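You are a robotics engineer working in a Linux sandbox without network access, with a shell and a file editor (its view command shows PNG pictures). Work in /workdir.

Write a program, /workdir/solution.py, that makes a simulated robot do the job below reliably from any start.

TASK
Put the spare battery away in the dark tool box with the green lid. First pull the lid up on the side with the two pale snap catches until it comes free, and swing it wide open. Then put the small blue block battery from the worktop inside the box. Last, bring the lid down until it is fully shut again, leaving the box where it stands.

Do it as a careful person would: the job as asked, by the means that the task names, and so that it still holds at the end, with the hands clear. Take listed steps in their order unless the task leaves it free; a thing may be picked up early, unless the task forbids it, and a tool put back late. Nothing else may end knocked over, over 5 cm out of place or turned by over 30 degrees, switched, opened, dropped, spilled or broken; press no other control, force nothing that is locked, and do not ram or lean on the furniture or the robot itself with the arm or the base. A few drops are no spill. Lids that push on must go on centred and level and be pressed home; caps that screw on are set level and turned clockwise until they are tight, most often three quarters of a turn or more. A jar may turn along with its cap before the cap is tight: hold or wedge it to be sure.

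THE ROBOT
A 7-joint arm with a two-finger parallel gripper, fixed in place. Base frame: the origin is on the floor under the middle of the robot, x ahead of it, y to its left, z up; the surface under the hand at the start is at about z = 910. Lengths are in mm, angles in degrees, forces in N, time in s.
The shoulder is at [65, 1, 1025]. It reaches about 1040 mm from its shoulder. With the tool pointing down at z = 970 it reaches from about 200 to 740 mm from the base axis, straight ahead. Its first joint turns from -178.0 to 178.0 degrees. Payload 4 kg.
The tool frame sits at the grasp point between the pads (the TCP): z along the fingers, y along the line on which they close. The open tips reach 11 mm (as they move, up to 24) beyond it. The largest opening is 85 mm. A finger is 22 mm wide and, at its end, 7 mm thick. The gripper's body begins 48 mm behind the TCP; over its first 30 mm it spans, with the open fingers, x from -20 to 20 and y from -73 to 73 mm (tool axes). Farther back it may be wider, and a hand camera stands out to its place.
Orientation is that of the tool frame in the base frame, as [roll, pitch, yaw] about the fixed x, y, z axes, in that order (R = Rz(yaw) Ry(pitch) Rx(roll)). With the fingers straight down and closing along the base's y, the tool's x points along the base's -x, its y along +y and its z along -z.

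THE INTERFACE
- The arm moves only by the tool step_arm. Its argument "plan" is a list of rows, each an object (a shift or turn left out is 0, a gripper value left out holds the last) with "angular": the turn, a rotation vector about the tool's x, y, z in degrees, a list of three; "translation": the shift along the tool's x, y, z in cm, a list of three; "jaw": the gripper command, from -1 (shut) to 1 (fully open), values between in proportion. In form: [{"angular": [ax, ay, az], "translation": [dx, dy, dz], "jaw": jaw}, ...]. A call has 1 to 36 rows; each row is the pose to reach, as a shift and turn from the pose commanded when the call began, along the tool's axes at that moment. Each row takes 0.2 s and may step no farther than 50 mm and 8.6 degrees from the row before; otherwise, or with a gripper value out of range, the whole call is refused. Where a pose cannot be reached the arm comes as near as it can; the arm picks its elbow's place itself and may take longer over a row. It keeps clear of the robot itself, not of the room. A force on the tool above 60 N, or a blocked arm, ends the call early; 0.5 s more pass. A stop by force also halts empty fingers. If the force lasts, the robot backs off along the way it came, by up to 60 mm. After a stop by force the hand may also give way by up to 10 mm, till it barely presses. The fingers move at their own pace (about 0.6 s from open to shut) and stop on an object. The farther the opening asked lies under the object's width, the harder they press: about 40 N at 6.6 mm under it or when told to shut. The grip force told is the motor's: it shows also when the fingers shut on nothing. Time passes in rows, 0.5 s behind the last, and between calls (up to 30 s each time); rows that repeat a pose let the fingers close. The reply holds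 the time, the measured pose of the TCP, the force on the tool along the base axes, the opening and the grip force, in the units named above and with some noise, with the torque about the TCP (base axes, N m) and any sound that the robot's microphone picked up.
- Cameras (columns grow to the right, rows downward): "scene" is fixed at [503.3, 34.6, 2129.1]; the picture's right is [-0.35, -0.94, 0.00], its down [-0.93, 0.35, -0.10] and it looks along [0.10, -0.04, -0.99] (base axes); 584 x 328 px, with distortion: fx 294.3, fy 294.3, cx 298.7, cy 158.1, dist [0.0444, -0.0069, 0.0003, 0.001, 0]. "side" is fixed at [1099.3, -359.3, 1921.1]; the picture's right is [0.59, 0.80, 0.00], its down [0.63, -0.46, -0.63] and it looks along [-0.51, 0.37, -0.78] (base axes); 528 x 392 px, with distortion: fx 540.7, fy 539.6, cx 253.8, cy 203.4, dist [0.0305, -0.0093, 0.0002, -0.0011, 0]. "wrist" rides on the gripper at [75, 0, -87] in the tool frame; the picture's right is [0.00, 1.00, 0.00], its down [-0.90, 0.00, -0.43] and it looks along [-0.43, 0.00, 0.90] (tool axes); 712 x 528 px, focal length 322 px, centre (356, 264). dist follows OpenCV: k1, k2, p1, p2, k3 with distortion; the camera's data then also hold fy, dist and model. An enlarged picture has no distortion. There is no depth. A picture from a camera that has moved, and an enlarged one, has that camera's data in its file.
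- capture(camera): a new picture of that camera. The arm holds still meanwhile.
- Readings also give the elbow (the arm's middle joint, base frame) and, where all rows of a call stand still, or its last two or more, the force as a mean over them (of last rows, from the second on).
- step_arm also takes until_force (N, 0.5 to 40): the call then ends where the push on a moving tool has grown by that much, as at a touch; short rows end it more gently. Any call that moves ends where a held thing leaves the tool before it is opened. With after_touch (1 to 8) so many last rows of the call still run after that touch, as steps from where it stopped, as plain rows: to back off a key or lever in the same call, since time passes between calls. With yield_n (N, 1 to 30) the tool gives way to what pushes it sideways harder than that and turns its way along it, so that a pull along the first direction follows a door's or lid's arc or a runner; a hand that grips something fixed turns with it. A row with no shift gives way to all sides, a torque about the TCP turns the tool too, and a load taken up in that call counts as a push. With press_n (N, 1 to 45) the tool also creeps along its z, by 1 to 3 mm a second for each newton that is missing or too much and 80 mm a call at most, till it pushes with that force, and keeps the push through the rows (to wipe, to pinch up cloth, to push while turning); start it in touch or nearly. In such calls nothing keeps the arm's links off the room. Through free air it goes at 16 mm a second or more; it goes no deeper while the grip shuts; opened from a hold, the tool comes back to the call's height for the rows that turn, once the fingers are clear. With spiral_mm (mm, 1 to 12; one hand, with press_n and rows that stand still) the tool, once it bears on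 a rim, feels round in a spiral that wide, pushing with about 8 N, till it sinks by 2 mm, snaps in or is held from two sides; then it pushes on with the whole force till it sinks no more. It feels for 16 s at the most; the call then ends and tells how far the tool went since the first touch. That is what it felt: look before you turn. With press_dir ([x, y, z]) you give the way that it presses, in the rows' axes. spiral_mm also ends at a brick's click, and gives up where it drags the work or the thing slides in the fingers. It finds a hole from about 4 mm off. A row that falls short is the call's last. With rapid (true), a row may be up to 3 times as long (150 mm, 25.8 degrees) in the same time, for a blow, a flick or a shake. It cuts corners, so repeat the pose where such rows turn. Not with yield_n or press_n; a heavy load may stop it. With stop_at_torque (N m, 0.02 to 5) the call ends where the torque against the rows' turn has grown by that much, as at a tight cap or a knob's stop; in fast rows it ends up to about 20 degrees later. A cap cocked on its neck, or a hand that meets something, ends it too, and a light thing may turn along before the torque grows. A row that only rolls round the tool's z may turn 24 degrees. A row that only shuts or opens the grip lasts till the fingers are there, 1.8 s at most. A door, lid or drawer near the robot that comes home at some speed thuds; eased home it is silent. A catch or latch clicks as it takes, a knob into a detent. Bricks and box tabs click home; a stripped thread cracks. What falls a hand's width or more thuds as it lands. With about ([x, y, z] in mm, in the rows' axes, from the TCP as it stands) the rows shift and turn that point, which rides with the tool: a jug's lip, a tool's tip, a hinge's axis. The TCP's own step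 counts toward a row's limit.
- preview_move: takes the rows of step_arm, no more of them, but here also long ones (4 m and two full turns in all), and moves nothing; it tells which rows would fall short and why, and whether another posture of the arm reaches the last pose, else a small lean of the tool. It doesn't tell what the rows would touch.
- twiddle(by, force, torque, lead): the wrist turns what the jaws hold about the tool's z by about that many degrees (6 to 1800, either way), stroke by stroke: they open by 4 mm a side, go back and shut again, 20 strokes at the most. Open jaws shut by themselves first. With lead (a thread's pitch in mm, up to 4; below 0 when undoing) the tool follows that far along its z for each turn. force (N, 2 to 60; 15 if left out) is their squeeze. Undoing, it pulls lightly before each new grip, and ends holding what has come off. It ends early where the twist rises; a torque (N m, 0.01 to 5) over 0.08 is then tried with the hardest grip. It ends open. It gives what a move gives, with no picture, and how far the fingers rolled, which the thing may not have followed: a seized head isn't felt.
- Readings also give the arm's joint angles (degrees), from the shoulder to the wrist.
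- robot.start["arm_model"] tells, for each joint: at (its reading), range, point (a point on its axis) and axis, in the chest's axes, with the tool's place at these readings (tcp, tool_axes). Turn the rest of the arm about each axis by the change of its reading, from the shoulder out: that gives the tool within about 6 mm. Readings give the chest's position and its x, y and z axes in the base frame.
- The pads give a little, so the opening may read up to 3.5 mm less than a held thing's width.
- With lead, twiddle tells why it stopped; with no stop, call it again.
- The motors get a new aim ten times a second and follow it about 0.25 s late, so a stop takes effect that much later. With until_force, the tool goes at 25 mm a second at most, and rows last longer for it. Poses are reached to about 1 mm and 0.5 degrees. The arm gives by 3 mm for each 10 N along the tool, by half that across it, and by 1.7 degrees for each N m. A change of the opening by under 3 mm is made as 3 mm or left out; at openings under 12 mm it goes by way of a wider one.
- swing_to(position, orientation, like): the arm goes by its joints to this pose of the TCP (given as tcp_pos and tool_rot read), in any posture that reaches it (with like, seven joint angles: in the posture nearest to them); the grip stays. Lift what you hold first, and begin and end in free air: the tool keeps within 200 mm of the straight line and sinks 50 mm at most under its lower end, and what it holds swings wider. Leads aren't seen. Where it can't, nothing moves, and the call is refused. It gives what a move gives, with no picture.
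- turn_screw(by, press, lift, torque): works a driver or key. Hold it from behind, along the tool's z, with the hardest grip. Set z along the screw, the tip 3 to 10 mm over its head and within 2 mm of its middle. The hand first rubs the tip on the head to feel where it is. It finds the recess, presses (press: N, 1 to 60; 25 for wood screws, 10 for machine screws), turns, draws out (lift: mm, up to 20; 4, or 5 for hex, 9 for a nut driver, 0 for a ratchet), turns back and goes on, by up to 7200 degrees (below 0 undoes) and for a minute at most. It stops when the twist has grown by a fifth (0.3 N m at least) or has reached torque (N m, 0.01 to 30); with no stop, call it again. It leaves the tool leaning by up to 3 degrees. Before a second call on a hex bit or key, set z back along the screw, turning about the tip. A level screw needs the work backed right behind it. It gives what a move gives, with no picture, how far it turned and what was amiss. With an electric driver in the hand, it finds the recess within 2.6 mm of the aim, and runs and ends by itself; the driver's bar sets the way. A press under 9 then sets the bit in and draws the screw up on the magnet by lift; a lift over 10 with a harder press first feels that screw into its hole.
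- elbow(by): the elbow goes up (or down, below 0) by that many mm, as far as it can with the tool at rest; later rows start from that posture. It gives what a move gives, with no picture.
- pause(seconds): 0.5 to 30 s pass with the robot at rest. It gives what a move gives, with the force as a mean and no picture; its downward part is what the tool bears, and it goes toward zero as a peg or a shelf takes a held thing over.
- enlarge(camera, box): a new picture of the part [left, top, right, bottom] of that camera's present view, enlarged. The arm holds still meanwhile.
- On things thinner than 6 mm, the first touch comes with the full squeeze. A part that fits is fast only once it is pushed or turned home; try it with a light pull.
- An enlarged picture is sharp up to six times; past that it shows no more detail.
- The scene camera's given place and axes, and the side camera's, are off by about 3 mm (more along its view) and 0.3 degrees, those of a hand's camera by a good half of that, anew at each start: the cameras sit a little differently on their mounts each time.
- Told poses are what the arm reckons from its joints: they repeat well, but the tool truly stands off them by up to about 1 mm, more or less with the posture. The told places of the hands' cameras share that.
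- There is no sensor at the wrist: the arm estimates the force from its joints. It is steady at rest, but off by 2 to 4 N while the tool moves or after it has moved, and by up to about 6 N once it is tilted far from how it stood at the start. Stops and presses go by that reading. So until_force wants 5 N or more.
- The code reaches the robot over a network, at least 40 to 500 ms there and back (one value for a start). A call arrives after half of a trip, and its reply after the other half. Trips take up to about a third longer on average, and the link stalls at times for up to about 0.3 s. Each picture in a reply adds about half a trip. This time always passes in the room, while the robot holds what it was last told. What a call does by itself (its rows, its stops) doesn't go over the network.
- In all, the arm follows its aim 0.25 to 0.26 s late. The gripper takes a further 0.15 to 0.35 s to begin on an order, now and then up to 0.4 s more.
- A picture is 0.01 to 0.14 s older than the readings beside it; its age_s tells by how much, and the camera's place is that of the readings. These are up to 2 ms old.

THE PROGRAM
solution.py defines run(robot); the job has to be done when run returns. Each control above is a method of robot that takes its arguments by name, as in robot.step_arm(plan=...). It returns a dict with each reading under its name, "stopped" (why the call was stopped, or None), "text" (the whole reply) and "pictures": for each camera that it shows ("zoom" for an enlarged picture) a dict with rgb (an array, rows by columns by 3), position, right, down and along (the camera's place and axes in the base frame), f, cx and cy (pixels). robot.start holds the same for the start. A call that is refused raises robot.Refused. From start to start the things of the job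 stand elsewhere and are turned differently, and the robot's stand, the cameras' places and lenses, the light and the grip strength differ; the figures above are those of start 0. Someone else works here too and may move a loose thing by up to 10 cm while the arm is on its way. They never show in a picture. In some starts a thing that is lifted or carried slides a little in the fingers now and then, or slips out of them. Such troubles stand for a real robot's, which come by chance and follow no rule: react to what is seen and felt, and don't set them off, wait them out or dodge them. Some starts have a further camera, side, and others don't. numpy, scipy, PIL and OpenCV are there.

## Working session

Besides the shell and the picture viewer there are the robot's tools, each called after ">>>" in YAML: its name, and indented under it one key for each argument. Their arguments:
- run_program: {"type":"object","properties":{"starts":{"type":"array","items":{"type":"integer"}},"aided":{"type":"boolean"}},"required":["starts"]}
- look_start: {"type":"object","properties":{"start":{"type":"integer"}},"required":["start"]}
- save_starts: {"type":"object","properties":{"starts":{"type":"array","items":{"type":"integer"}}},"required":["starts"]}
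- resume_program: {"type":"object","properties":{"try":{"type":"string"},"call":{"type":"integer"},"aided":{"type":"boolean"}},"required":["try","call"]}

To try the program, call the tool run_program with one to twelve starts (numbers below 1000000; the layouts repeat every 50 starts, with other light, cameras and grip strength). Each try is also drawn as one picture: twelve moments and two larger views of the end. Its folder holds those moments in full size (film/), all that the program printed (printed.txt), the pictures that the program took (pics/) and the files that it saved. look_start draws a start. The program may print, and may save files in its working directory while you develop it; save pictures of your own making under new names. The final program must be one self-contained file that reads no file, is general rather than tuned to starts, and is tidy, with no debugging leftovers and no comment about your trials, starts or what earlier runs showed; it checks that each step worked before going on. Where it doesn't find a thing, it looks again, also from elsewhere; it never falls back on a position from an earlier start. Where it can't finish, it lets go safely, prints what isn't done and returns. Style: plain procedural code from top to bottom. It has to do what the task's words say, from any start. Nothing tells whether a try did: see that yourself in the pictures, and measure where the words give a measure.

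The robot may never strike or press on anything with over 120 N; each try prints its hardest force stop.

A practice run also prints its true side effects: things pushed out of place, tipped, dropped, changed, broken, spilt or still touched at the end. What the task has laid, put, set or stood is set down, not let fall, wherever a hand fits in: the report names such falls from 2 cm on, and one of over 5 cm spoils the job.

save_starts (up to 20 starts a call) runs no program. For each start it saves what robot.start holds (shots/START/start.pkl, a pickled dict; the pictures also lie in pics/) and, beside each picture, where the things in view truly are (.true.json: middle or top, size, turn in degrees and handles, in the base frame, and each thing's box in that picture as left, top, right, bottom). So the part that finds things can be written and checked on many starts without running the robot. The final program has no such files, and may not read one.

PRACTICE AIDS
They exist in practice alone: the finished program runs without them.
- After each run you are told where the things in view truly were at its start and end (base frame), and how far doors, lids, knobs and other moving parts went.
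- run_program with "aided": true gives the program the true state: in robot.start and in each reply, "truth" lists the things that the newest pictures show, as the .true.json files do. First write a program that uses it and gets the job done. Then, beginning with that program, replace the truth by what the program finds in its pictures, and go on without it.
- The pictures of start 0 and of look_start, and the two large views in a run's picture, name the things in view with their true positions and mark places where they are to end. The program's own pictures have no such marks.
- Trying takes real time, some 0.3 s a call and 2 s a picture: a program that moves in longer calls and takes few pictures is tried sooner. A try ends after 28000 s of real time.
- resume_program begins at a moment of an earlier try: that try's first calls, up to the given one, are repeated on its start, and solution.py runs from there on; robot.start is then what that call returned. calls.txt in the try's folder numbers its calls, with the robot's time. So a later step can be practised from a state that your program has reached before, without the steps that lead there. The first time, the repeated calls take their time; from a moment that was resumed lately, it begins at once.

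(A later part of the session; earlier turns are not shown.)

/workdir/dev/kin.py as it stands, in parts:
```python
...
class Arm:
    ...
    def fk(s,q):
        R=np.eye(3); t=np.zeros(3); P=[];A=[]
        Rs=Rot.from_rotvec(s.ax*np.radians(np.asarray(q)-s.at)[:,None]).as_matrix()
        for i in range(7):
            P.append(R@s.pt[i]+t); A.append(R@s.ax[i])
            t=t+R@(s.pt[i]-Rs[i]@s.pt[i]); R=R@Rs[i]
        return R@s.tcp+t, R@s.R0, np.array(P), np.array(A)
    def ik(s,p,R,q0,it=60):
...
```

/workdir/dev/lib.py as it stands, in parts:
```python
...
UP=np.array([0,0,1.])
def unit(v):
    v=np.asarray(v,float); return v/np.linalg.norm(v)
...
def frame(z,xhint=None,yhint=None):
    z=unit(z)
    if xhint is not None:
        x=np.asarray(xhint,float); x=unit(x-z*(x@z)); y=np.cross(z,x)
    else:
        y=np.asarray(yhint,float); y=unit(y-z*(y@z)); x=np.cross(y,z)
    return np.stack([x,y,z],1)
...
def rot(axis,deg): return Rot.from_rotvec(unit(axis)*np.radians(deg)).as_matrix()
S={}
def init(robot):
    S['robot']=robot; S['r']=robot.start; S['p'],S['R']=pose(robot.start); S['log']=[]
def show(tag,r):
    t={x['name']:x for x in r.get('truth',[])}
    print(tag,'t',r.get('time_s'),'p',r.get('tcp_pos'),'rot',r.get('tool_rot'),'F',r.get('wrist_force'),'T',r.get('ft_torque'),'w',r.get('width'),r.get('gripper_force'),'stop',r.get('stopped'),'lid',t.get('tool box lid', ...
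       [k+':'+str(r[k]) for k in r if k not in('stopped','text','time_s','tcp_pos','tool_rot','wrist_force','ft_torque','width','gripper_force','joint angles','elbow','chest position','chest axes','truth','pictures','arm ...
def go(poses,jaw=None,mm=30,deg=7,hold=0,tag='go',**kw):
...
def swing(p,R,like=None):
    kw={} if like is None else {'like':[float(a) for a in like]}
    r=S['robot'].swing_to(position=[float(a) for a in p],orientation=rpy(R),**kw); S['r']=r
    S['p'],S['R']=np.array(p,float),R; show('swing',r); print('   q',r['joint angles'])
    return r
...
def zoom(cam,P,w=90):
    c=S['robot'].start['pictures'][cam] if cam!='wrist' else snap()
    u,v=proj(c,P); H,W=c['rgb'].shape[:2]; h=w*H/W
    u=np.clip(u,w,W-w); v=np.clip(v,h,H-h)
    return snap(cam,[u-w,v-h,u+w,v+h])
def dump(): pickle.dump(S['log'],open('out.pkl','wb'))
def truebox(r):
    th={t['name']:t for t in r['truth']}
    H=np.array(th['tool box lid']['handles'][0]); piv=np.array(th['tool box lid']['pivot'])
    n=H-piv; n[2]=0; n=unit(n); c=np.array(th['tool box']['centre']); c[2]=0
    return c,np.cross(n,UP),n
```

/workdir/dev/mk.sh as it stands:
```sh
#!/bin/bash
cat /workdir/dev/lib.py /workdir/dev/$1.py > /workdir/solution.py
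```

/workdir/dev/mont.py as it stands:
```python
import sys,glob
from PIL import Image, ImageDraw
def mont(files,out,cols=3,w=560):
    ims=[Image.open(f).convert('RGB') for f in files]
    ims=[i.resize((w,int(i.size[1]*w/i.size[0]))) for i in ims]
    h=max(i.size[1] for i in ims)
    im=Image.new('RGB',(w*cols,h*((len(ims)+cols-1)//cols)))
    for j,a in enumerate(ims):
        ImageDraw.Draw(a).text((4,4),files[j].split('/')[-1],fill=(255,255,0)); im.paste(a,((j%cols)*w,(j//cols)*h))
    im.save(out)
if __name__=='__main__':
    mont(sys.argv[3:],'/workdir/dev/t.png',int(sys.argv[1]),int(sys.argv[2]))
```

View /workdir/dev/t.png

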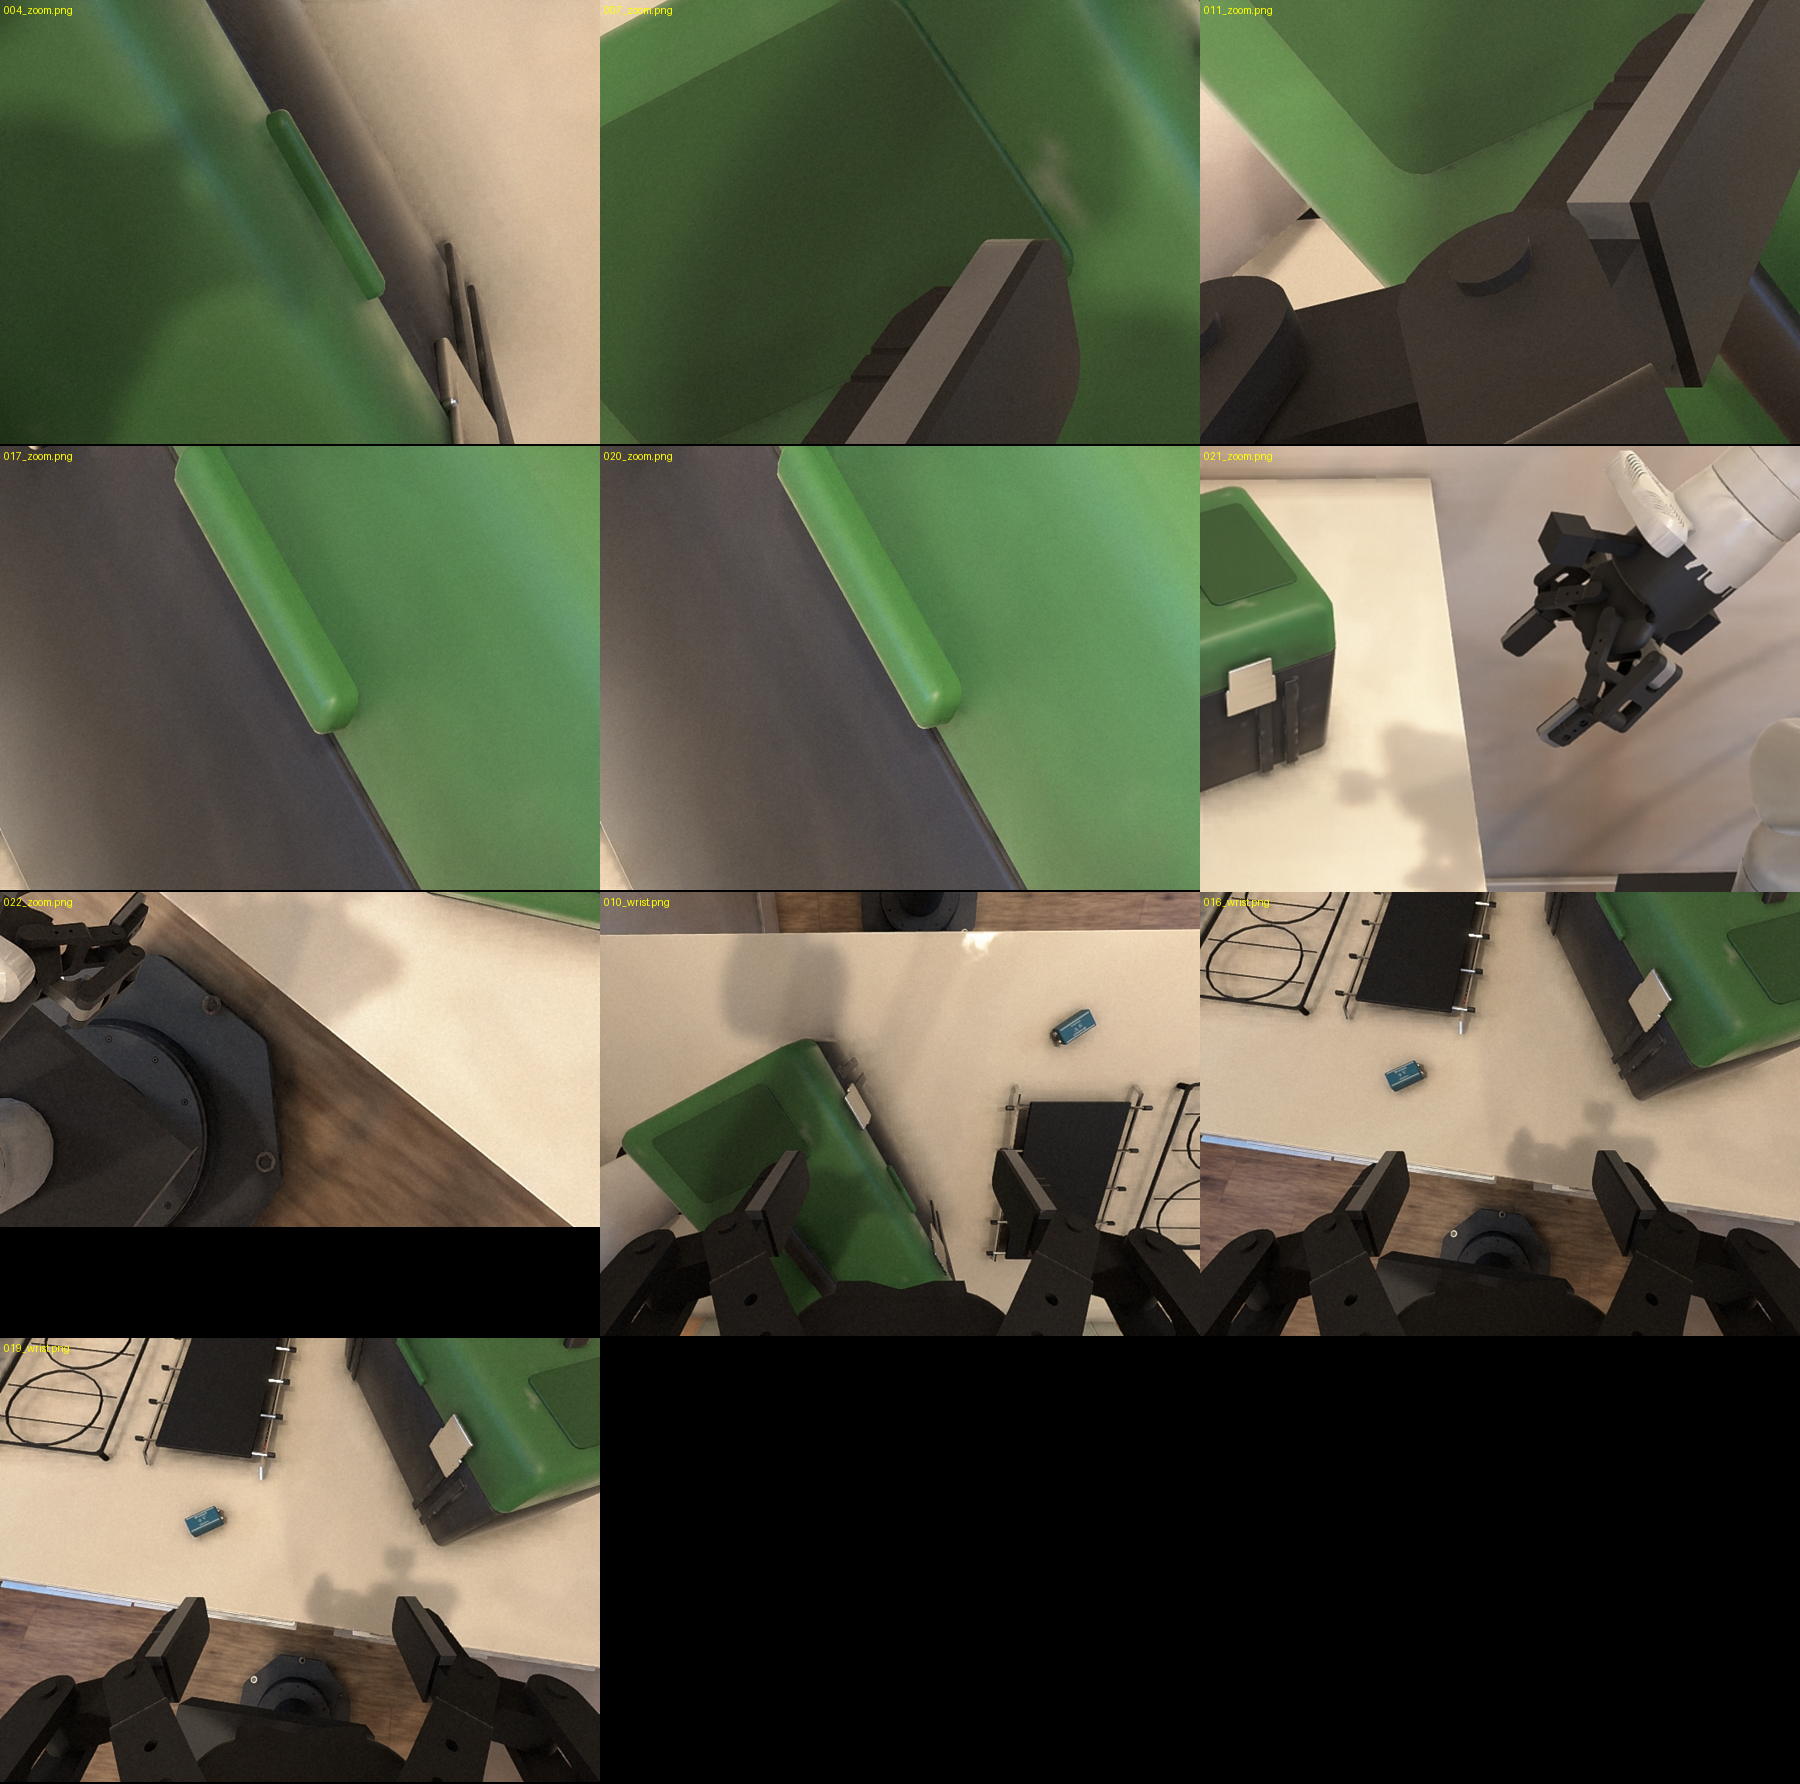

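```bash
cd /workdir; cat > dev/ov.py <<'E'
import sys; sys.path.insert(0,'/workdir/dev')
from lib import *
L=pickle.load(open('runs/005_start9/out.pkl','rb'))+pickle.load(open('runs/006_start9/out.pkl','rb'))
Z=pickle.load(open('runs/004_start9/out.pkl','rb'))
c,u,n=truebox({'truth':Z[0]['truth']})
B=lambda a,b,z: c+a*u+b*n+z*UP
def ray(cam,px):
    d=cam['along']+cam['right']*(px[0]-cam['cx'])/cam['f']+cam['down']*(px[1]-cam['cy'])/cam['f']; return unit(d)
def tobox(P): return np.array([(P-c)@u,(P-c)@n,P[2]])
def onplane(cam,px,axis,val):
    o=tobox(cam['position']); d=ray(cam,px); d=np.array([d@u,d@n,d[2]]); return o+d*(val-o[axis])/d[axis]
if __name__=='__main__':
    for i,l in enumerate(L): print(i,tobox(l['pic']['position']),l['pic']['f'])
    a=L[1]['pic']
    for px in [(183,278),(541,278),(360,254),(360,302),(100,297),(360,50)]:
        print(px,[onplane(a,px,1,v) for v in (100,104,108)])
    a=L[7]['pic']; k=712/600
    for px in [(266,120),(288,112),(385,288),(370,299),(271,110),(240,60),(380,300),(207,0),(437,340),(445,338)]:
        print(px,[onplane(a,np.array(px)*k,2,v) for v in (1034,1037,1043)])
E
python3 dev/ov.py
```

```text
0 [   0.3  331.1 1199.7] 322.4
1 [   0.4  331.1 1199.8] 1430.4
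2 [ 176.5  826.3 1771.1] 1109.0
3 [-199.9    1.2 1399.7] 322.4
4 [-199.9    1.2 1399.7] 1434.6
5 [ 176.5  826.3 1771.1] 1108.6
6 [-173.2  198.2 1309. ] 322.4
7 [-173.2  198.1 1308.9] 1275.2
8 [-174.5  198.7 1310.5] 322.4
9 [-174.5  198.7 1310.5] 1275.2
10 [-172.7  195.1 1310.5] 322.4
11 [-172.8  195.2 1310.5] 1275.2
12 [-246.1  318.6 1270.6] 322.4
13 [-246.1  318.6 1270.6] 1912.8
14 [-246.1  318.7 1269.4] 322.4
15 [-246.2  318.6 1269.5] 1912.8
16 [ 176.5  826.3 1771.1] 1109.0
17 [-272.5  106.  2111.2] 1465.9
(183, 278) [array([  35.1,  100. , 1036.9]), array([  34.5,  104. , 1039.7]), array([  33.9,  108. , 1042.5])]
(541, 278) [array([ -35.8,  100. , 1036.5]), array([ -35.1,  104. , 1039.3]), array([ -34.5,  108. , 1042.1])]
(360, 254) [array([   0. ,  100. , 1042.4]), array([   0.1,  104. , 1045.1]), array([   0.1,  108. , 1047.9])]
(360, 302) [array([   0.1,  100. , 1030.8]), array([   0.1,  104. , 1033.7]), array([   0.1,  108. , 1036.6])]
(100, 297) [array([  51.9,  100. , 1032.3]), array([  51.1,  104. , 1035.2]), array([  50.2,  108. , 1038.1])]
(360, 50) [array([  -0.1,  100. , 1086.3]), array([  -0.1,  104. , 1088.3]), array([  -0.1,  108. , 1090.2])]
(266, 120) [array([ -33. ,  104.1, 1034. ]), array([ -34.5,  105.2, 1037. ]), array([ -37.6,  107.2, 1043. ])]
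(288, 112) [array([ -32.6,  111.2, 1034. ]), array([ -34.1,  112.1, 1037. ]), array([ -37.2,  114. , 1043. ])]
(385, 288) [array([  36.3,  110. , 1034. ]), array([  34.,  111., 1037.]), array([  29.5,  112.9, 1043. ])]
(370, 299) [array([  38.1,  104. , 1034. ]), array([  35.8,  105.1, 1037. ]), array([  31.2,  107.1, 1043. ])]
(271, 110) [array([ -35.3,  107. , 1034. ]), array([ -36.8,  108. , 1037. ]), array([ -39.8,  110. , 1043. ])]
(240, 60) [array([ -53.7,  106.5, 1034. ]), array([ -55.1,  107.5, 1037. ]), array([ -57.7,  109.5, 1043. ])]
(380, 300) [array([  39.8,  106.7, 1034. ]), array([  37.4,  107.7, 1037. ]), array([  32.8,  109.7, 1043. ])]
(207, 0) [array([ -74.5,  106.9, 1034. ]), array([ -75.6,  107.9, 1037. ]), array([ -77.8,  109.9, 1043. ])]
(437, 340) [array([  61.6,  116.4, 1034. ]), array([  59.1,  117.2, 1037. ]), array([  53.9,  119. , 1043. ])]
(445, 338) [array([  62.,  119., 1034.]), array([  59.4,  119.8, 1037. ]), array([  54.3,  121.6, 1043. ])]
```

```bash
cd /workdir; python3 - <<'E'
s=open('dev/lib.py').read()
s=s.replace("""'w',r.get('width')""","""'q',r.get('joint angles'),'w',r.get('width')""")
s=s.replace("""'elbow','chest position',""","""'elbow','mean force',"joints allow a turn about the tool's z of",'chest position',""")
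s=s.replace("""'stop',r.get('stopped'),'lid',t.get('tool box lid',{}).get('now'),'box',t.get('tool box',{}).get('centre'),t.get('tool box',{}).get('tilt'),""","""'stop',r.get('stopped'),""")
s=s.replace("""def dump()""","""def lid(cam='scene'):
    r=S['robot'].capture(camera=cam); t={x['name']:x for x in r['truth']}
    print('    LID',t.get('tool box lid',{}).get('now'),'box',t.get('tool box'))
def dump()""")
open('dev/lib.py','w').write(s)
E
cat > dev/e3.py <<'E'
def run(robot):
    init(robot)
    c,u,n=truebox(robot.start)
    B=lambda a,b,z: c+a*u+b*n+z*UP
    go([(S['p']+UP*60,S['R'])],jaw=-1)
    R=frame(-n,yhint=UP)
    if R[0,0]>0: R=R@rot([0,0,1],180)
    R=frame(-n,xhint=UP)
    tip=lambda P: P-R[:,2]*24
    swing(tip(B(0,170,1150)),R)
    go([(tip(B(0,130,1015)),R)],hold=2)
    zoom('side',B(0,104,1040),50)
    go([(tip(B(0,90,1015)),R)],until_force=6,mm=2)
    print('touch at',(S['p']-c)@n)
    go([(S['p']+n*1,R)],hold=3)
    zoom('side',B(0,104,1040),50)
    for k in range(14):
        go([(S['p']+UP*2.5,R)],hold=2)
        lid()
    zoom('side',B(0,104,1040),50)
    dump()
E
dev/mk.sh e3
```

```text
(no output)
```

>>> run_program:
  starts: [9]
  aided: true

```text
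start 9: the program ran to its end; ended at 32 s after 36 calls; force stops 0; side effects: tool box lid is still touched; picture: runs/007_start9/film.png
truly, at the start (base frame, mm): tool box lid middle [668.0, -154.0, 1077.0], turned to -0.0 degrees (shut 0.0, open 105.0); new battery middle [443.0, 176.0, 918.0], turned -54.0 degrees; tool box middle [668.0, -155.0, 971.0], turned -154.0 degrees
truly, at the end (base frame, mm): tool box lid middle [670.0, -160.0, 1089.0], turned to 6.6 degrees (shut 0.0, open 105.0); new battery middle [443.0, 176.0, 918.0], turned -54.0 degrees; tool box middle [668.0, -155.0, 971.0], turned -154.0 degrees; roasting trivet middle [695.0, 200.0, 922.0], turned -90.0 degrees; kitchen roll middle [680.0, -460.0, 1042.0], turned -90.0 degrees; kitchen roll holder middle [680.0, -460.0, 1075.0], turned -90.0 degrees
truly, parts that move: tool box lid turns from 0 (shut) to 105 (open) degrees: -0 at the start, -0 to 6.6 on the way, 6.6 at the end; cutlery drawer slides from 0 (shut) to 430 (open) mm: 0 at the start, 0 to 0 on the way, 0 at the end; utensil drawer slides from 0 (shut) to 430 (open) mm: 0 at the start, 0 to 0 on the way, 0 at the end
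one []
    LID 1.9 box {'name': 'tool box', 'centre': [668.0, -155.0, 971.0], 'size': [400.0, 208.0, 123.0], 'yaw': -154.0, 'tilt': 0, 'foot_top_z': [910.0, 1033.0]}
go t 23.6 p [611.7, -40.4, 1035.0] rot [-4.1, -90.0, 120.0] F [-3.3, 1.9, -5.0] T [0.18, -0.54, 0.19] q [52.3, 53.2, 36.2, 100.9, 71.7, 67.8, -143.8] w 0.0 17.3 stop None []
    LID 2.6 box {'name': 'tool box', 'centre': [668.0, -155.0, 971.0], 'size': [400.0, 208.0, 123.0], 'yaw': -154.0, 'tilt': 0, 'foot_top_z': [910.0, 1033.0]}
go t 24.9 p [611.7, -40.3, 1037.5] rot [-4.7, -90.0, 120.7] F [-3.3, 1.4, -4.3] T [0.25, -0.56, 0.26] q [52.4, 52.9, 36.3, 100.9, 71.8, 67.8, -143.5] w 0.0 16.8 stop None []
    LID 3.3 box {'name': 'tool box', 'centre': [668.0, -155.0, 971.0], 'size': [400.0, 208.0, 123.0], 'yaw': -154.0, 'tilt': 0, 'foot_top_z': [910.0, 1033.0]}
go t 26.2 p [612.0, -40.6, 1040.0] rot [175.1, -90.0, -59.1] F [-3.1, 1.1, -4.9] T [0.13, -0.65, 0.2] q [52.4, 52.6, 36.4, 100.9, 71.9, 67.9, -143.2] w 0.0 16.4 stop None []
    LID 4.0 box {'name': 'tool box', 'centre': [668.0, -155.0, 971.0], 'size': [400.0, 208.0, 123.0], 'yaw': -154.0, 'tilt': 0, 'foot_top_z': [910.0, 1033.0]}
go t 27.5 p [612.2, -40.6, 1042.6] rot [-3.5, -90.0, 119.5] F [-3.8, 1.8, -5.4] T [-0.04, -0.45, 0.29] q [52.4, 52.3, 36.5, 100.9, 71.9, 67.9, -142.9] w 0.0 16.8 stop None []
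    LID 4.7 box {'name': 'tool box', 'centre': [668.0, -155.0, 971.0], 'size': [400.0, 208.0, 123.0], 'yaw': -154.0, 'tilt': 0, 'foot_top_z': [910.0, 1033.0]}
go t 28.8 p [611.8, -40.4, 1045.1] rot [-175.3, -90.0, -68.7] F [-4.7, 2.1, -5.3] T [0.08, -0.59, 0.3] q [52.5, 52.0, 36.5, 100.9, 72.0, 68.0, -142.7] w 0.0 16.7 stop None []
    LID 5.4 box {'name': 'tool box', 'centre': [668.0, -155.0, 971.0], 'size': [400.0, 208.0, 123.0], 'yaw': -154.0, 'tilt': 0, 'foot_top_z': [910.0, 1033.0]}
go t 30.1 p [611.8, -40.7, 1047.9] rot [-2.2, -90.0, 118.2] F [-4.1, 0.9, -5.6] T [-0.05, -0.42, 0.39] q [52.5, 51.7, 36.6, 100.8, 72.0, 68.1, -142.3] w 0.0 16.9 stop None []
    LID 6.0 box {'name': 'tool box', 'centre': [668.0, -155.0, 971.0], 'size': [400.0, 208.0, 123.0], 'yaw': -154.0, 'tilt': 0, 'foot_top_z': [910.0, 1033.0]}
go t 31.4 p [611.6, -40.2, 1049.9] rot [176.9, -90.0, -60.9] F [-2.5, 0.1, -5.6] T [0.0, -0.58, 0.15] q [52.6, 51.4, 36.7, 100.9, 72.1, 68.1, -142.1] w 0.0 16.6 stop None []
    LID 6.6 box {'name': 'tool box', 'centre': [668.0, -155.0, 971.0], 'size': [400.0, 208.0, 123.0], 'yaw': -154.0, 'tilt': 0, 'foot_top_z': [910.0, 1033.0]}
```

```bash
cd /workdir; cut -c1-190 runs/007_start9/printed.txt | sed 's/box {.*//' | head -24; python3 dev/mont.py 3 528 runs/007_start9/pics/*zoom.png
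```

```text
go t 1.5 p [370.1, -48.8, 1189.6] rot [179.9, -0.1, 179.9] F [-0.3, -0.9, -3.1] T [0.15, -0.1, -0.03] q [-7.9, 0.6, 1.3, 79.6, -0.1, 99.9, -170.8] w 0.0 21.9 stop None []
solution.py:86: UserWarning: Gimbal lock detected. Setting third angle to zero since it is not possible to uniquely determine all angles.
  swing(tip(B(0,170,1150)),R)
swing t 5.7 p [582.9, 19.7, 1150.3] rot [-118.9, -90.0, -125.0] F [-2.6, 2.5, -0.9] T [0.26, -0.47, 0.09] q [60.2, 40.9, 36.6, 95.6, 69.1, 79.2, -127.4] w 0.0 22.1 stop None []
   q [60.2, 40.9, 36.6, 95.6, 69.1, 79.2, -127.4]
go t 7.7 p [600.6, -16.8, 1015.3] rot [-105.9, -90.0, -138.1] F [-3.0, 3.5, 0.1] T [0.41, -0.44, 0.25] q [54.4, 55.5, 34.6, 100.3, 69.1, 69.9, -145.0] w 0.0 21.1 stop None []
go t 11.7 p [612.2, -41.1, 1015.2] rot [57.6, -90.0, 58.4] F [-2.5, 3.8, 0.2] T [0.45, -0.34, 0.12] q [51.9, 55.7, 35.7, 100.9, 71.5, 67.2, -146.0] w 0.0 21.9 stop stopped in row 16: the for
touch at 126.83357636401357
go t 13.1 p [611.7, -39.9, 1015.7] rot [-112.6, -90.0, -131.3] F [-1.7, 4.0, -0.8] T [0.22, -0.43, -0.1] q [52.0, 55.6, 35.7, 100.9, 71.4, 67.3, -146.0] w 0.0 21.6 stop None []
go t 14.4 p [611.6, -39.7, 1017.4] rot [79.1, -90.0, 37.0] F [-2.1, 3.2, -2.1] T [0.09, -0.44, -0.04] q [52.1, 55.4, 35.8, 100.9, 71.4, 67.4, -145.8] w 0.0 22.0 stop None []
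    LID -0.0 
go t 15.7 p [611.6, -40.0, 1020.0] rot [-76.5, -90.0, -167.7] F [-1.4, 3.6, -2.7] T [0.06, -0.44, -0.13] q [52.1, 55.1, 35.8, 100.9, 71.5, 67.4, -145.5] w 0.0 21.3 stop None []
    LID -0.0 
go t 17.0 p [611.8, -39.9, 1022.2] rot [82.6, -90.0, 33.4] F [-1.5, 3.4, -2.3] T [-0.13, -0.52, -0.24] q [52.2, 54.8, 35.9, 100.9, 71.5, 67.5, -145.3] w 0.0 21.6 stop None []
    LID -0.0 
go t 18.3 p [611.4, -39.9, 1025.2] rot [139.4, -90.0, -23.6] F [-2.3, 3.0, -2.0] T [0.14, -0.58, 0.08] q [52.2, 54.4, 36.0, 100.9, 71.6, 67.5, -144.9] w 0.0 22.0 stop None []
    LID -0.0 
go t 19.7 p [611.6, -39.9, 1026.5] rot [171.1, -90.0, -55.1] F [-3.0, 2.7, -2.0] T [0.13, -0.54, 0.05] q [52.2, 54.2, 36.0, 100.9, 71.6, 67.5, -144.7] w 0.0 16.8 stop None []
    LID 0.3 
go t 21.0 p [611.7, -40.0, 1029.0] rot [-1.2, -90.0, 117.2] F [-2.7, 2.2, -4.5] T [0.28, -0.47, 0.17] q [52.3, 53.9, 36.1, 100.9, 71.6, 67.6, -144.4] w 0.0 16.8 stop None []
    LID 1.0 
go t 22.3 p [611.7, -39.9, 1032.4] rot [-1.3, -90.0, 117.3] F [-3.9, 3.3, -6.3] T [-0.07, -0.59, 0.33] q [52.3, 53.5, 36.2, 100.9, 71.7, 67.7, -144.0] w 0.0 16.8 stop None []
    LID 1.9 
go t 23.6 p [611.7, -40.4, 1035.0] rot [-4.1, -90.0, 120.0] F [-3.3, 1.9, -5.0] T [0.18, -0.54, 0.19] q [52.3, 53.2, 36.2, 100.9, 71.7, 67.8, -143.8] w 0.0 17.3 stop None []
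```

View /workdir/dev/t.png

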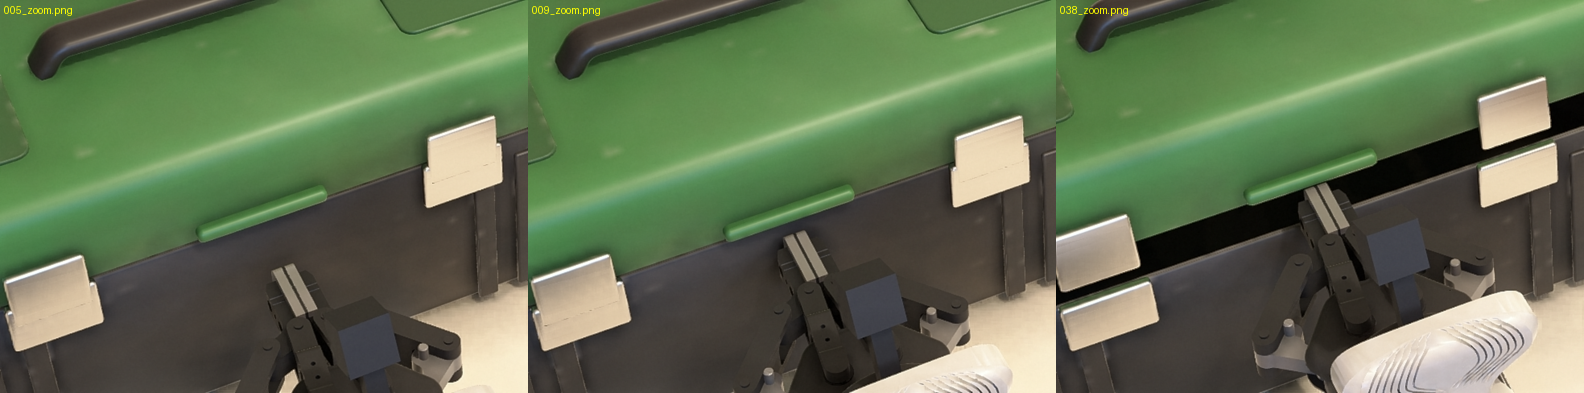

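```bash
cd /workdir; cat > dev/e4.py <<'E'
def run(robot):
    init(robot)
    c,u,n=truebox(robot.start)
    B=lambda a,b,z: c+a*u+b*n+z*UP
    def Lp(a,b,z,th):
        d=rot(u,th)@(B(a,b,z)-B(0,-106,1034)); return B(0,-106,1034)+d
    print(Lp(0,104,1034,30)-c)
    go([(S['p']+UP*60,S['R'])],jaw=-1)
    R=frame(-n,xhint=UP)@rot([0,1,0],2)
    tip=lambda P: P-R[:,2]*24+R[:,0]*-11
    swing(tip(B(0,170,1160)),R)
    go([(tip(B(0,130,1028)),R),(tip(B(0,104.5,1028)),R)],hold=2)
    go([(tip(Lp(0,104.5,1036,t)),R) for t in np.arange(0,10.1,1)],hold=2); lid()
    go([(S['p']+n*20,R)],hold=5); lid()
    robot.pause(seconds=2); lid()
    go([(tip(B(0,130,1028)),R),(tip(B(0,104.5,1028)),R)],hold=2)
    go([(tip(Lp(0,104.5,1036,t)),R) for t in np.arange(0,10.1,1)],hold=2); lid()
    go([(tip(Lp(0,85,1034,10)),R)],hold=2,mm=5); lid()
    for a,b in ((10,30),(30,45),(45,60),(60,75),(75,90)):
        go([(tip(Lp(0,85,1034,t)),R) for t in np.arange(a,b+.1,3)],hold=2); lid()
        go([(tip(Lp(0,85,1034,b-4)),R)],hold=5); lid()
        zoom('side',B(0,0,1100),120)
    dump()
E
dev/mk.sh e4
```

```text
(no output)
```

>>> run_program:
  starts: [9]
  aided: true

```text
start 9: the program ran to its end; ended at 45 s after 39 calls; force stops 0; side effects: none; picture: runs/008_start9/film.png
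truly, at the start (base frame, mm): tool box lid middle [668.0, -154.0, 1077.0], turned to -0.0 degrees (shut 0.0, open 105.0); new battery middle [443.0, 176.0, 918.0], turned -54.0 degrees; tool box middle [668.0, -155.0, 971.0], turned -154.0 degrees
truly, at the end (base frame, mm): tool box lid middle [724.0, -270.0, 1150.0], turned to 68.8 degrees (shut 0.0, open 105.0); new battery middle [443.0, 176.0, 918.0], turned -54.0 degrees; tool box middle [678.0, -174.0, 971.0], turned -155.0 degrees; kitchen roll middle [680.0, -460.0, 1042.0], turned -90.0 degrees; microwave time dial middle [1021.0, -270.0, 1163.0], turned to 0.0 degrees (shut 0.0, open 300.0); kitchen roll holder middle [680.0, -460.0, 1075.0], turned -90.0 degrees; microwave stop button middle [1029.0, -245.0, 1100.0], slid to -0.0 (shut 0.0, open 2.0); microwave start button middle [1029.0, -295.0, 1100.0], slid to -0.0 (shut 0.0, open 2.0); front side wall socket switch middle [773.0, -578.0, 1131.0], turned to 16.0 degrees (shut 0.0, open 16.0); back side wall socket switch middle [794.0, -578.0, 1131.0], turned to 16.0 degrees (shut 0.0, open 16.0); microwave door middle [1040.0, -31.0, 1198.0], turned to 0.0 degrees (shut 0.0, open 95.0)
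truly, parts that move: tool box lid turns from 0 (shut) to 105 (open) degrees: -0 at the start, -0 to 68.8 on the way, 68.8 at the end; cutlery drawer slides from 0 (shut) to 430 (open) mm: 0 at the start, 0 to 0 on the way, 0 at the end; utensil drawer slides from 0 (shut) to 430 (open) mm: 0 at the start, 0 to 0 on the way, 0 at the end; microwave door turns from 0 (shut) to 95 (open) degrees: 0 at the start, 0 to 0 on the way, 0 at the end; microwave stop button slides from 0 (shut) to 2 (open) mm: -0 at the start, -0 to -0 on the way, -0 at the end; microwave time dial turns from 0 (shut) to 300 (open) degrees: 0 at the start, 0 to 0 on the way, 0 at the end; microwave start button slides from 0 (shut) to 2 (open) mm: -0 at the start, -0 to -0 on the way, -0 at the end; front side wall socket switch turns from 0 (shut) to 16 (open) degrees: 16 at the start, 16 to 16 on the way, 16 at the end
ne []
    LID 40.8 box {'name': 'tool box', 'centre': [678.0, -174.0, 971.0], 'size': [400.0, 208.0, 123.0], 'yaw': -155.0, 'tilt': 0, 'foot_top_z': [910.0, 1033.0]}
go t 31.2 p [641.1, -99.3, 1147.8] rot [-2.0, -88.1, 117.9] F [-2.6, 1.3, -1.4] T [0.36, -0.51, 0.22] q [47.1, 42.4, 40.6, 98.1, 79.8, 65.4, -133.5] w 0.0 17.2 stop None []
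    LID 37.0 box {'name': 'tool box', 'centre': [678.0, -174.0, 971.0], 'size': [400.0, 208.0, 123.0], 'yaw': -155.0, 'tilt': 0, 'foot_top_z': [910.0, 1033.0]}
go t 33.8 p [662.4, -143.8, 1187.6] rot [-1.0, -88.1, 117.0] F [-2.3, 4.2, -2.8] T [0.04, -0.43, 0.08] q [42.1, 39.4, 42.3, 94.7, 82.8, 61.1, -128.8] w 0.0 17.2 stop None []
    LID 53.1 box {'name': 'tool box', 'centre': [678.0, -174.0, 971.0], 'size': [400.0, 208.0, 123.0], 'yaw': -155.0, 'tilt': 0, 'foot_top_z': [910.0, 1033.0]}
go t 35.8 p [657.5, -134.6, 1179.3] rot [1.4, -88.3, 114.5] F [-1.5, -1.5, -4.8] T [0.5, -0.37, 0.26] q [43.1, 39.8, 41.8, 95.4, 82.0, 62.1, -129.4] w 0.0 16.5 stop None []
    LID 49.4 box {'name': 'tool box', 'centre': [678.0, -174.0, 971.0], 'size': [400.0, 208.0, 123.0], 'yaw': -155.0, 'tilt': 0, 'foot_top_z': [910.0, 1033.0]}
go t 38.2 p [682.4, -185.1, 1206.8] rot [-2.2, -88.1, 118.2] F [-4.1, 2.4, -2.6] T [0.13, -0.25, 0.2] q [36.7, 39.0, 43.0, 91.2, 84.6, 56.6, -126.5] w 0.0 22.4 stop None []
    LID 62.9 box {'name': 'tool box', 'centre': [678.0, -174.0, 971.0], 'size': [400.0, 208.0, 123.0], 'yaw': -155.0, 'tilt': 0, 'foot_top_z': [910.0, 1033.0]}
go t 40.2 p [677.0, -174.2, 1200.2] rot [2.2, -88.2, 113.8] F [-0.3, -2.4, 0.2] T [0.42, -0.36, 0.11] q [38.1, 39.0, 42.7, 92.3, 84.1, 57.8, -127.1] w 0.0 17.0 stop None []
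    LID 59.1 box {'name': 'tool box', 'centre': [678.0, -174.0, 971.0], 'size': [400.0, 208.0, 123.0], 'yaw': -155.0, 'tilt': 0, 'foot_top_z': [910.0, 1033.0]}
go t 42.6 p [704.1, -229.0, 1212.8] rot [-0.7, -88.1, 116.7] F [-3.2, 2.8, -1.3] T [0.13, -0.32, 0.27] q [30.7, 40.3, 43.2, 87.4, 86.0, 51.7, -125.7] w 0.0 21.3 stop None []
    LID 68.8 box {'name': 'tool box', 'centre': [678.0, -174.0, 971.0], 'size': [400.0, 208.0, 123.0], 'yaw': -155.0, 'tilt': 0, 'foot_top_z': [910.0, 1033.0]}
go t 44.5 p [698.5, -217.9, 1212.7] rot [-0.8, -88.1, 116.8] F [-2.2, 1.4, -1.8] T [0.15, -0.54, 0.25] q [32.2, 39.8, 43.1, 88.4, 85.7, 53.1, -125.7] w 0.0 21.3 stop None []
    LID 68.8 box {'name': 'tool box', 'centre': [678.0, -174.0, 971.0], 'size': [400.0, 208.0, 123.0], 'yaw': -155.0, 'tilt': 0, 'foot_top_z': [910.0, 1033.0]}
```

```bash
cd /workdir; cut -c1-175 runs/008_start9/printed.txt | sed "s/box {'name': 'tool box', 'centre':\(.*\), 'size.*/\1/; s/rot \[[^]]*\]//; s/ q \[.*//" | head -30; python3 dev/mont.py 3 528 runs/008_start9/pics/*zoom.png
```

```text
[ -33.2   68.2 1139. ]
go t 1.5 p [370.0, -48.8, 1189.1]  F [-0.5, -1.0, -2.5] T [0.16, -0.16, 0.0]
swing t 5.8 p [582.8, 19.3, 1148.2]  F [-3.0, 3.1, -0.2] T [0.31, -0.37, 0.18]
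  
go t 7.9 p [611.3, -39.9, 1015.9]  F [-2.9, 2.2, -0.7] T [0.17, -0.35, 0.27]
go t 11.1 p [613.5, -42.6, 1061.1]  F [-3.4, 4.6, -5.4] T [-0.06, -0.64, -0.08]
    LID 9.9  [668.0, -155.0, 971.0]
go t 13.0 p [604.7, -25.3, 1061.0]  F [-1.0, -0.2, -0.3] T [0.44, -0.44, 0.2]
    LID -0.0  [668.0, -155.0, 971.0]
    LID -0.0  [668.0, -155.0, 971.0]
go t 17.4 p [611.9, -40.0, 1015.8]  F [-2.5, 3.8, -0.8] T [0.3, -0.28, 0.01]
go t 20.6 p [613.4, -42.7, 1061.3]  F [-4.0, 3.9, -3.8] T [0.09, -0.47, 0.07]
    LID 10.0  [668.0, -155.0, 971.0]
go t 22.5 p [621.2, -57.7, 1055.4]  F [-4.2, 8.5, -2.3] T [0.31, -0.21, 0.16]
    LID 8.4  [675.0, -170.0, 971.0]
go t 25.0 p [629.8, -74.9, 1113.3]  F [-4.8, 8.0, -0.3] T [0.17, -0.49, 0.12]
    LID 24.9  [676.0, -172.0, 971.0]
go t 26.9 p [628.5, -72.4, 1107.3]  F [-4.6, 6.7, -0.1] T [0.33, -0.35, 0.4]
    LID 23.2  [676.0, -172.0, 971.0]
go t 29.3 p [644.5, -105.3, 1159.8]  F [-4.3, 8.0, 1.2] T [0.0, -0.42, 0.13]
    LID 40.8  [678.0, -174.0, 971.0]
go t 31.2 p [641.1, -99.3, 1147.8]  F [-2.6, 1.3, -1.4] T [0.36, -0.51, 0.22]
    LID 37.0  [678.0, -174.0, 971.0]
go t 33.8 p [662.4, -143.8, 1187.6]  F [-2.3, 4.2, -2.8] T [0.04, -0.43, 0.08]
    LID 53.1  [678.0, -174.0, 971.0]
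go t 35.8 p [657.5, -134.6, 1179.3]  F [-1.5, -1.5, -4.8] T [0.5, -0.37, 0.26]
    LID 49.4  [678.0, -174.0, 971.0]
go t 38.2 p [682.4, -185.1, 1206.8]  F [-4.1, 2.4, -2.6] T [0.13, -0.25, 0.2]
    LID 62.9  [678.0, -174.0, 971.0]
go t 40.2 p [677.0, -174.2, 1200.2]  F [-0.3, -2.4, 0.2] T [0.42, -0.36, 0.11]
```

View /workdir/dev/t.png

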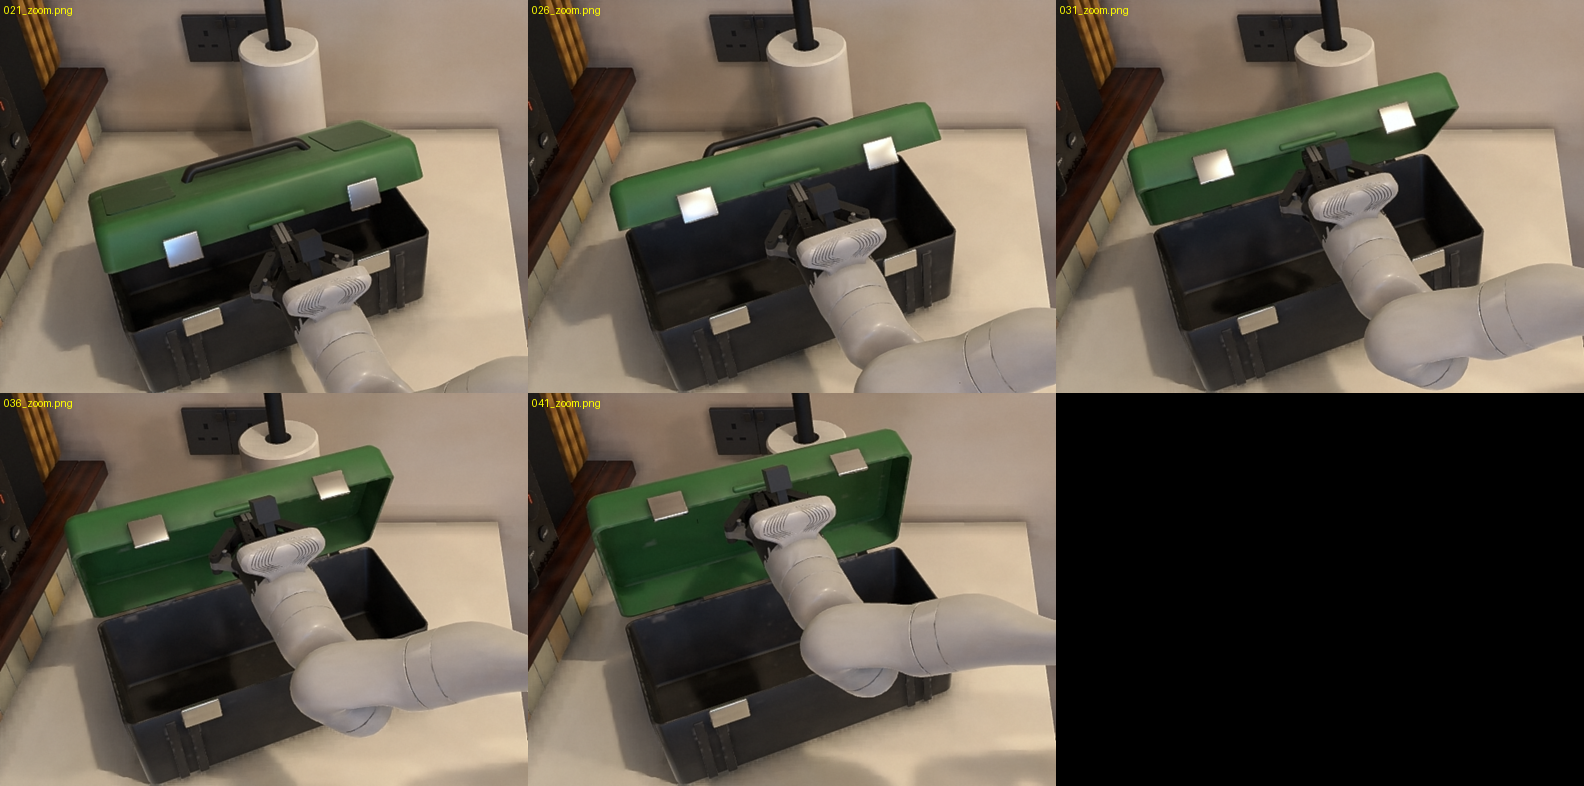

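```bash
cd /workdir; cat > dev/ns.py <<'E'
import sys,re; sys.path.insert(0,'dev')
from kin import *
np.set_printoptions(precision=1,suppress=True,linewidth=200)
for i in range(30):
    s=pickle.load(open(f'shots/{i}/start.pkl','rb')); print(i,s['joint angles'],s['tool_rot'],end=' | ' if i%2==0 else '\n')
A=Arm(pickle.load(open('shots/9/start.pkl','rb')))
Q=[eval(m) for l in open('runs/008_start9/printed.txt') if l.startswith(('go','swing')) for m in re.findall(r' q (\[[^]]*\])',l)]
q=np.array(Q[1])
for a,b in zip(Q[1:-1],Q[2:]):
    p0,R0,_,_=A.fk(a);p1,R1,_,_=A.fk(b)
    for t in np.linspace(0,1,20):
        q,e=A.ik(p0+(p1-p0)*t,R1,q)
    print(np.array(b),q-b)
E
python3 dev/ns.py
```

```text
0 [102.2, -28.4, 69.7, 92.8, 26.7, 97.0, 148.5] [-180.0, 0.0, 180.0] | 1 [102.8, -27.8, 70.0, 92.9, 26.2, 96.6, 148.1] [-180.0, 0.0, 180.0]
2 [105.7, -35.8, 64.8, 92.7, 32.8, 102.2, 141.9] [-180.0, 0.0, -180.0] | 3 [-112.7, -26.7, -72.3, 89.9, -25.6, 97.9, -141.4] [-179.9, 0.0, -179.9]
4 [-110.3, -34.8, -65.1, 90.1, -32.2, 103.8, -138.8] [180.0, 0.0, -180.0] | 5 [-4.5, -0.1, 3.3, 91.3, 0.0, 88.7, -172.1] [-180.0, 0.0, -180.0]
6 [0.5, 17.5, 18.8, 70.8, -5.6, 92.5, -162.8] [180.0, 0.0, 180.0] | 7 [-127.6, -35.7, -64.8, 89.9, -33.1, 104.5, -121.5] [-180.0, 0.1, -180.0]
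8 [-25.7, 31.5, -72.8, 69.3, 30.4, 99.0, 140.9] [180.0, 0.0, -180.0] | 9 [-8.1, 0.0, 1.1, 91.3, 0.0, 88.8, -170.9] [-180.0, 0.0, -180.0]
10 [7.6, 17.9, 27.1, 71.1, -8.1, 92.8, -162.0] [-180.0, 0.0, -180.0] | 11 [59.4, 36.3, 120.2, 92.8, -32.0, 105.0, -122.7] [180.0, 0.0, -180.0]
12 [110.2, -35.6, 64.9, 92.8, 32.7, 102.0, 137.4] [180.0, 0.0, 180.0] | 13 [2.2, 17.8, 24.7, 70.9, -7.4, 92.8, -158.9] [180.0, 0.0, 180.0]
14 [-5.5, 0.0, 0.8, 91.3, 0.0, 88.8, -173.7] [-180.0, -0.1, -180.0] | 15 [105.8, -36.8, 64.1, 92.7, 33.6, 102.9, 141.4] [180.0, 0.0, -180.0]
16 [-113.8, -26.8, -72.2, 89.9, -25.7, 98.0, -140.2] [-180.0, 0.0, -179.9] | 17 [78.9, -7.3, 73.4, 92.8, 6.9, 89.0, 174.2] [179.9, 0.3, -180.0]
18 [1.6, 17.5, 18.5, 70.8, -5.5, 92.6, -164.3] [-180.0, 0.0, 179.9] | 19 [7.3, -0.2, 2.7, 91.5, 0.1, 88.8, 175.3] [-179.9, -0.1, -180.0]
20 [105.6, -36.2, 64.5, 92.6, 32.9, 102.4, 141.5] [179.8, 0.0, 179.7] | 21 [-112.4, -27.5, -71.6, 89.9, -26.3, 98.4, -141.2] [-180.0, 0.1, -180.0]
22 [3.3, 17.9, 26.1, 71.0, -7.8, 92.8, -158.7] [-180.0, 0.0, -180.0] | 23 [-111.4, -26.8, -72.2, 90.0, -25.7, 98.0, -142.6] [180.0, 0.0, 180.0]
24 [-16.7, 22.4, -44.9, 69.7, 15.7, 93.9, 155.2] [-180.0, 0.0, -179.9] | 25 [7.5, 18.0, 27.1, 71.1, -8.1, 92.8, -162.0] [180.0, 0.0, -180.0]
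26 [-5.3, -0.1, 1.1, 91.3, 0.0, 88.8, -173.6] [180.0, 0.0, 180.0] | 27 [105.7, -36.0, 64.7, 92.6, 33.0, 102.3, 141.7] [180.0, 0.1, 179.8]
28 [2.1, 17.5, 19.3, 70.9, -5.7, 92.5, -163.9] [-180.0, 0.0, 180.0] | 29 [2.0, 17.4, 18.4, 70.9, -5.5, 92.5, -164.5] [180.0, 0.0, -179.9]
[  51.7   56.7   35.   100.9   72.5   68.9 -147.7] [-0.1 -0.1 -0.2 -0.   0.1  0.1 -0. ]
[  52.1   51.4   36.5  100.7   73.7   69.7 -142.7] [-0.2 -0.1 -0.3 -0.   0.1  0.2 -0.1]
[  53.9   51.3   35.8  100.4   72.1   71.6 -141.9] [-0.1 -0.1 -0.2 -0.   0.1  0.2 -0.1]
[  51.7   56.8   35.3  100.7   72.4   68.8 -147.5] [-0.2 -0.1 -0.4 -0.   0.2  0.3 -0.1]
[  52.2   51.4   36.7  100.7   73.6   69.5 -142.6] [-0.3 -0.1 -0.4 -0.   0.2  0.3 -0.1]
[  50.5   52.3   37.2  101.    75.2   67.6 -144. ] [-0.3 -0.1 -0.5 -0.   0.2  0.3 -0.1]
[  49.5   46.    39.3   99.8   77.7   67.3 -137.8] [-0.2 -0.1 -0.4 -0.   0.2  0.2 -0.1]
[  49.7   46.6   39.1  100.    77.5   67.4 -138.3] [-0.2 -0.1 -0.4 -0.   0.2  0.3 -0.1]
[  46.5   41.6   41.2   97.4   80.6   65.  -132.4] [-0.2 -0.1 -0.3  0.   0.1  0.2 -0. ]
[  47.1   42.4   40.6   98.1   79.8   65.4 -133.5] [-0.1 -0.1 -0.3 -0.   0.1  0.2 -0. ]
[  42.1   39.4   42.3   94.7   82.8   61.1 -128.8] [-0.1 -0.  -0.2  0.   0.1  0.1 -0. ]
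[  43.1   39.8   41.8   95.4   82.    62.1 -129.4] [-0.1 -0.  -0.1 -0.   0.   0.1 -0. ]
[  36.7   39.    43.    91.2   84.6   56.6 -126.5] [ 0.  0.  0.  0.  0. -0. -0.]
[  38.1   39.    42.7   92.3   84.1   57.8 -127.1] [ 0.  0.  0. -0. -0. -0.  0.]
[  30.7   40.3   43.2   87.4   86.    51.7 -125.7] [ 0.1  0.1  0.2  0.  -0.1 -0.1 -0. ]
[  32.2   39.8   43.1   88.4   85.7   53.1 -125.7] [ 0.1  0.1  0.3  0.  -0.1 -0.2  0. ]
```

```bash
cd /workdir; cat > dev/e5.py <<'E'
def run(robot):
    init(robot)
    cam=robot.start['pictures']['side']
    p=np.array([520,50,1250.])
    d=unit(p-np.array([80,0,0])-cam['position'])
    z=unit(np.array([1,0,0])-d*d[0])
    R=frame(z,xhint=-d)
    swing(p,R)
    for j in (1,-0.55):
        go([(p,R)],jaw=j,hold=3)
        zoom('side',p-z*110,62)
    R=R@rot([0,0,1],90)
    go([(p,R)],hold=3)
    zoom('side',p-z*110,62)
    R=R@rot([0,0,1],-180)
    go([(p,R@rot([0,0,1],90)),(p,R)],hold=3)
    zoom('side',p-z*110,62)
    for j in (-0.8,-0.7,-0.6,-0.5,-0.3,0,0.5):
        go([(p,R)],jaw=j,hold=3)
    dump()
E
dev/mk.sh e5
```

```text
(no output)
```

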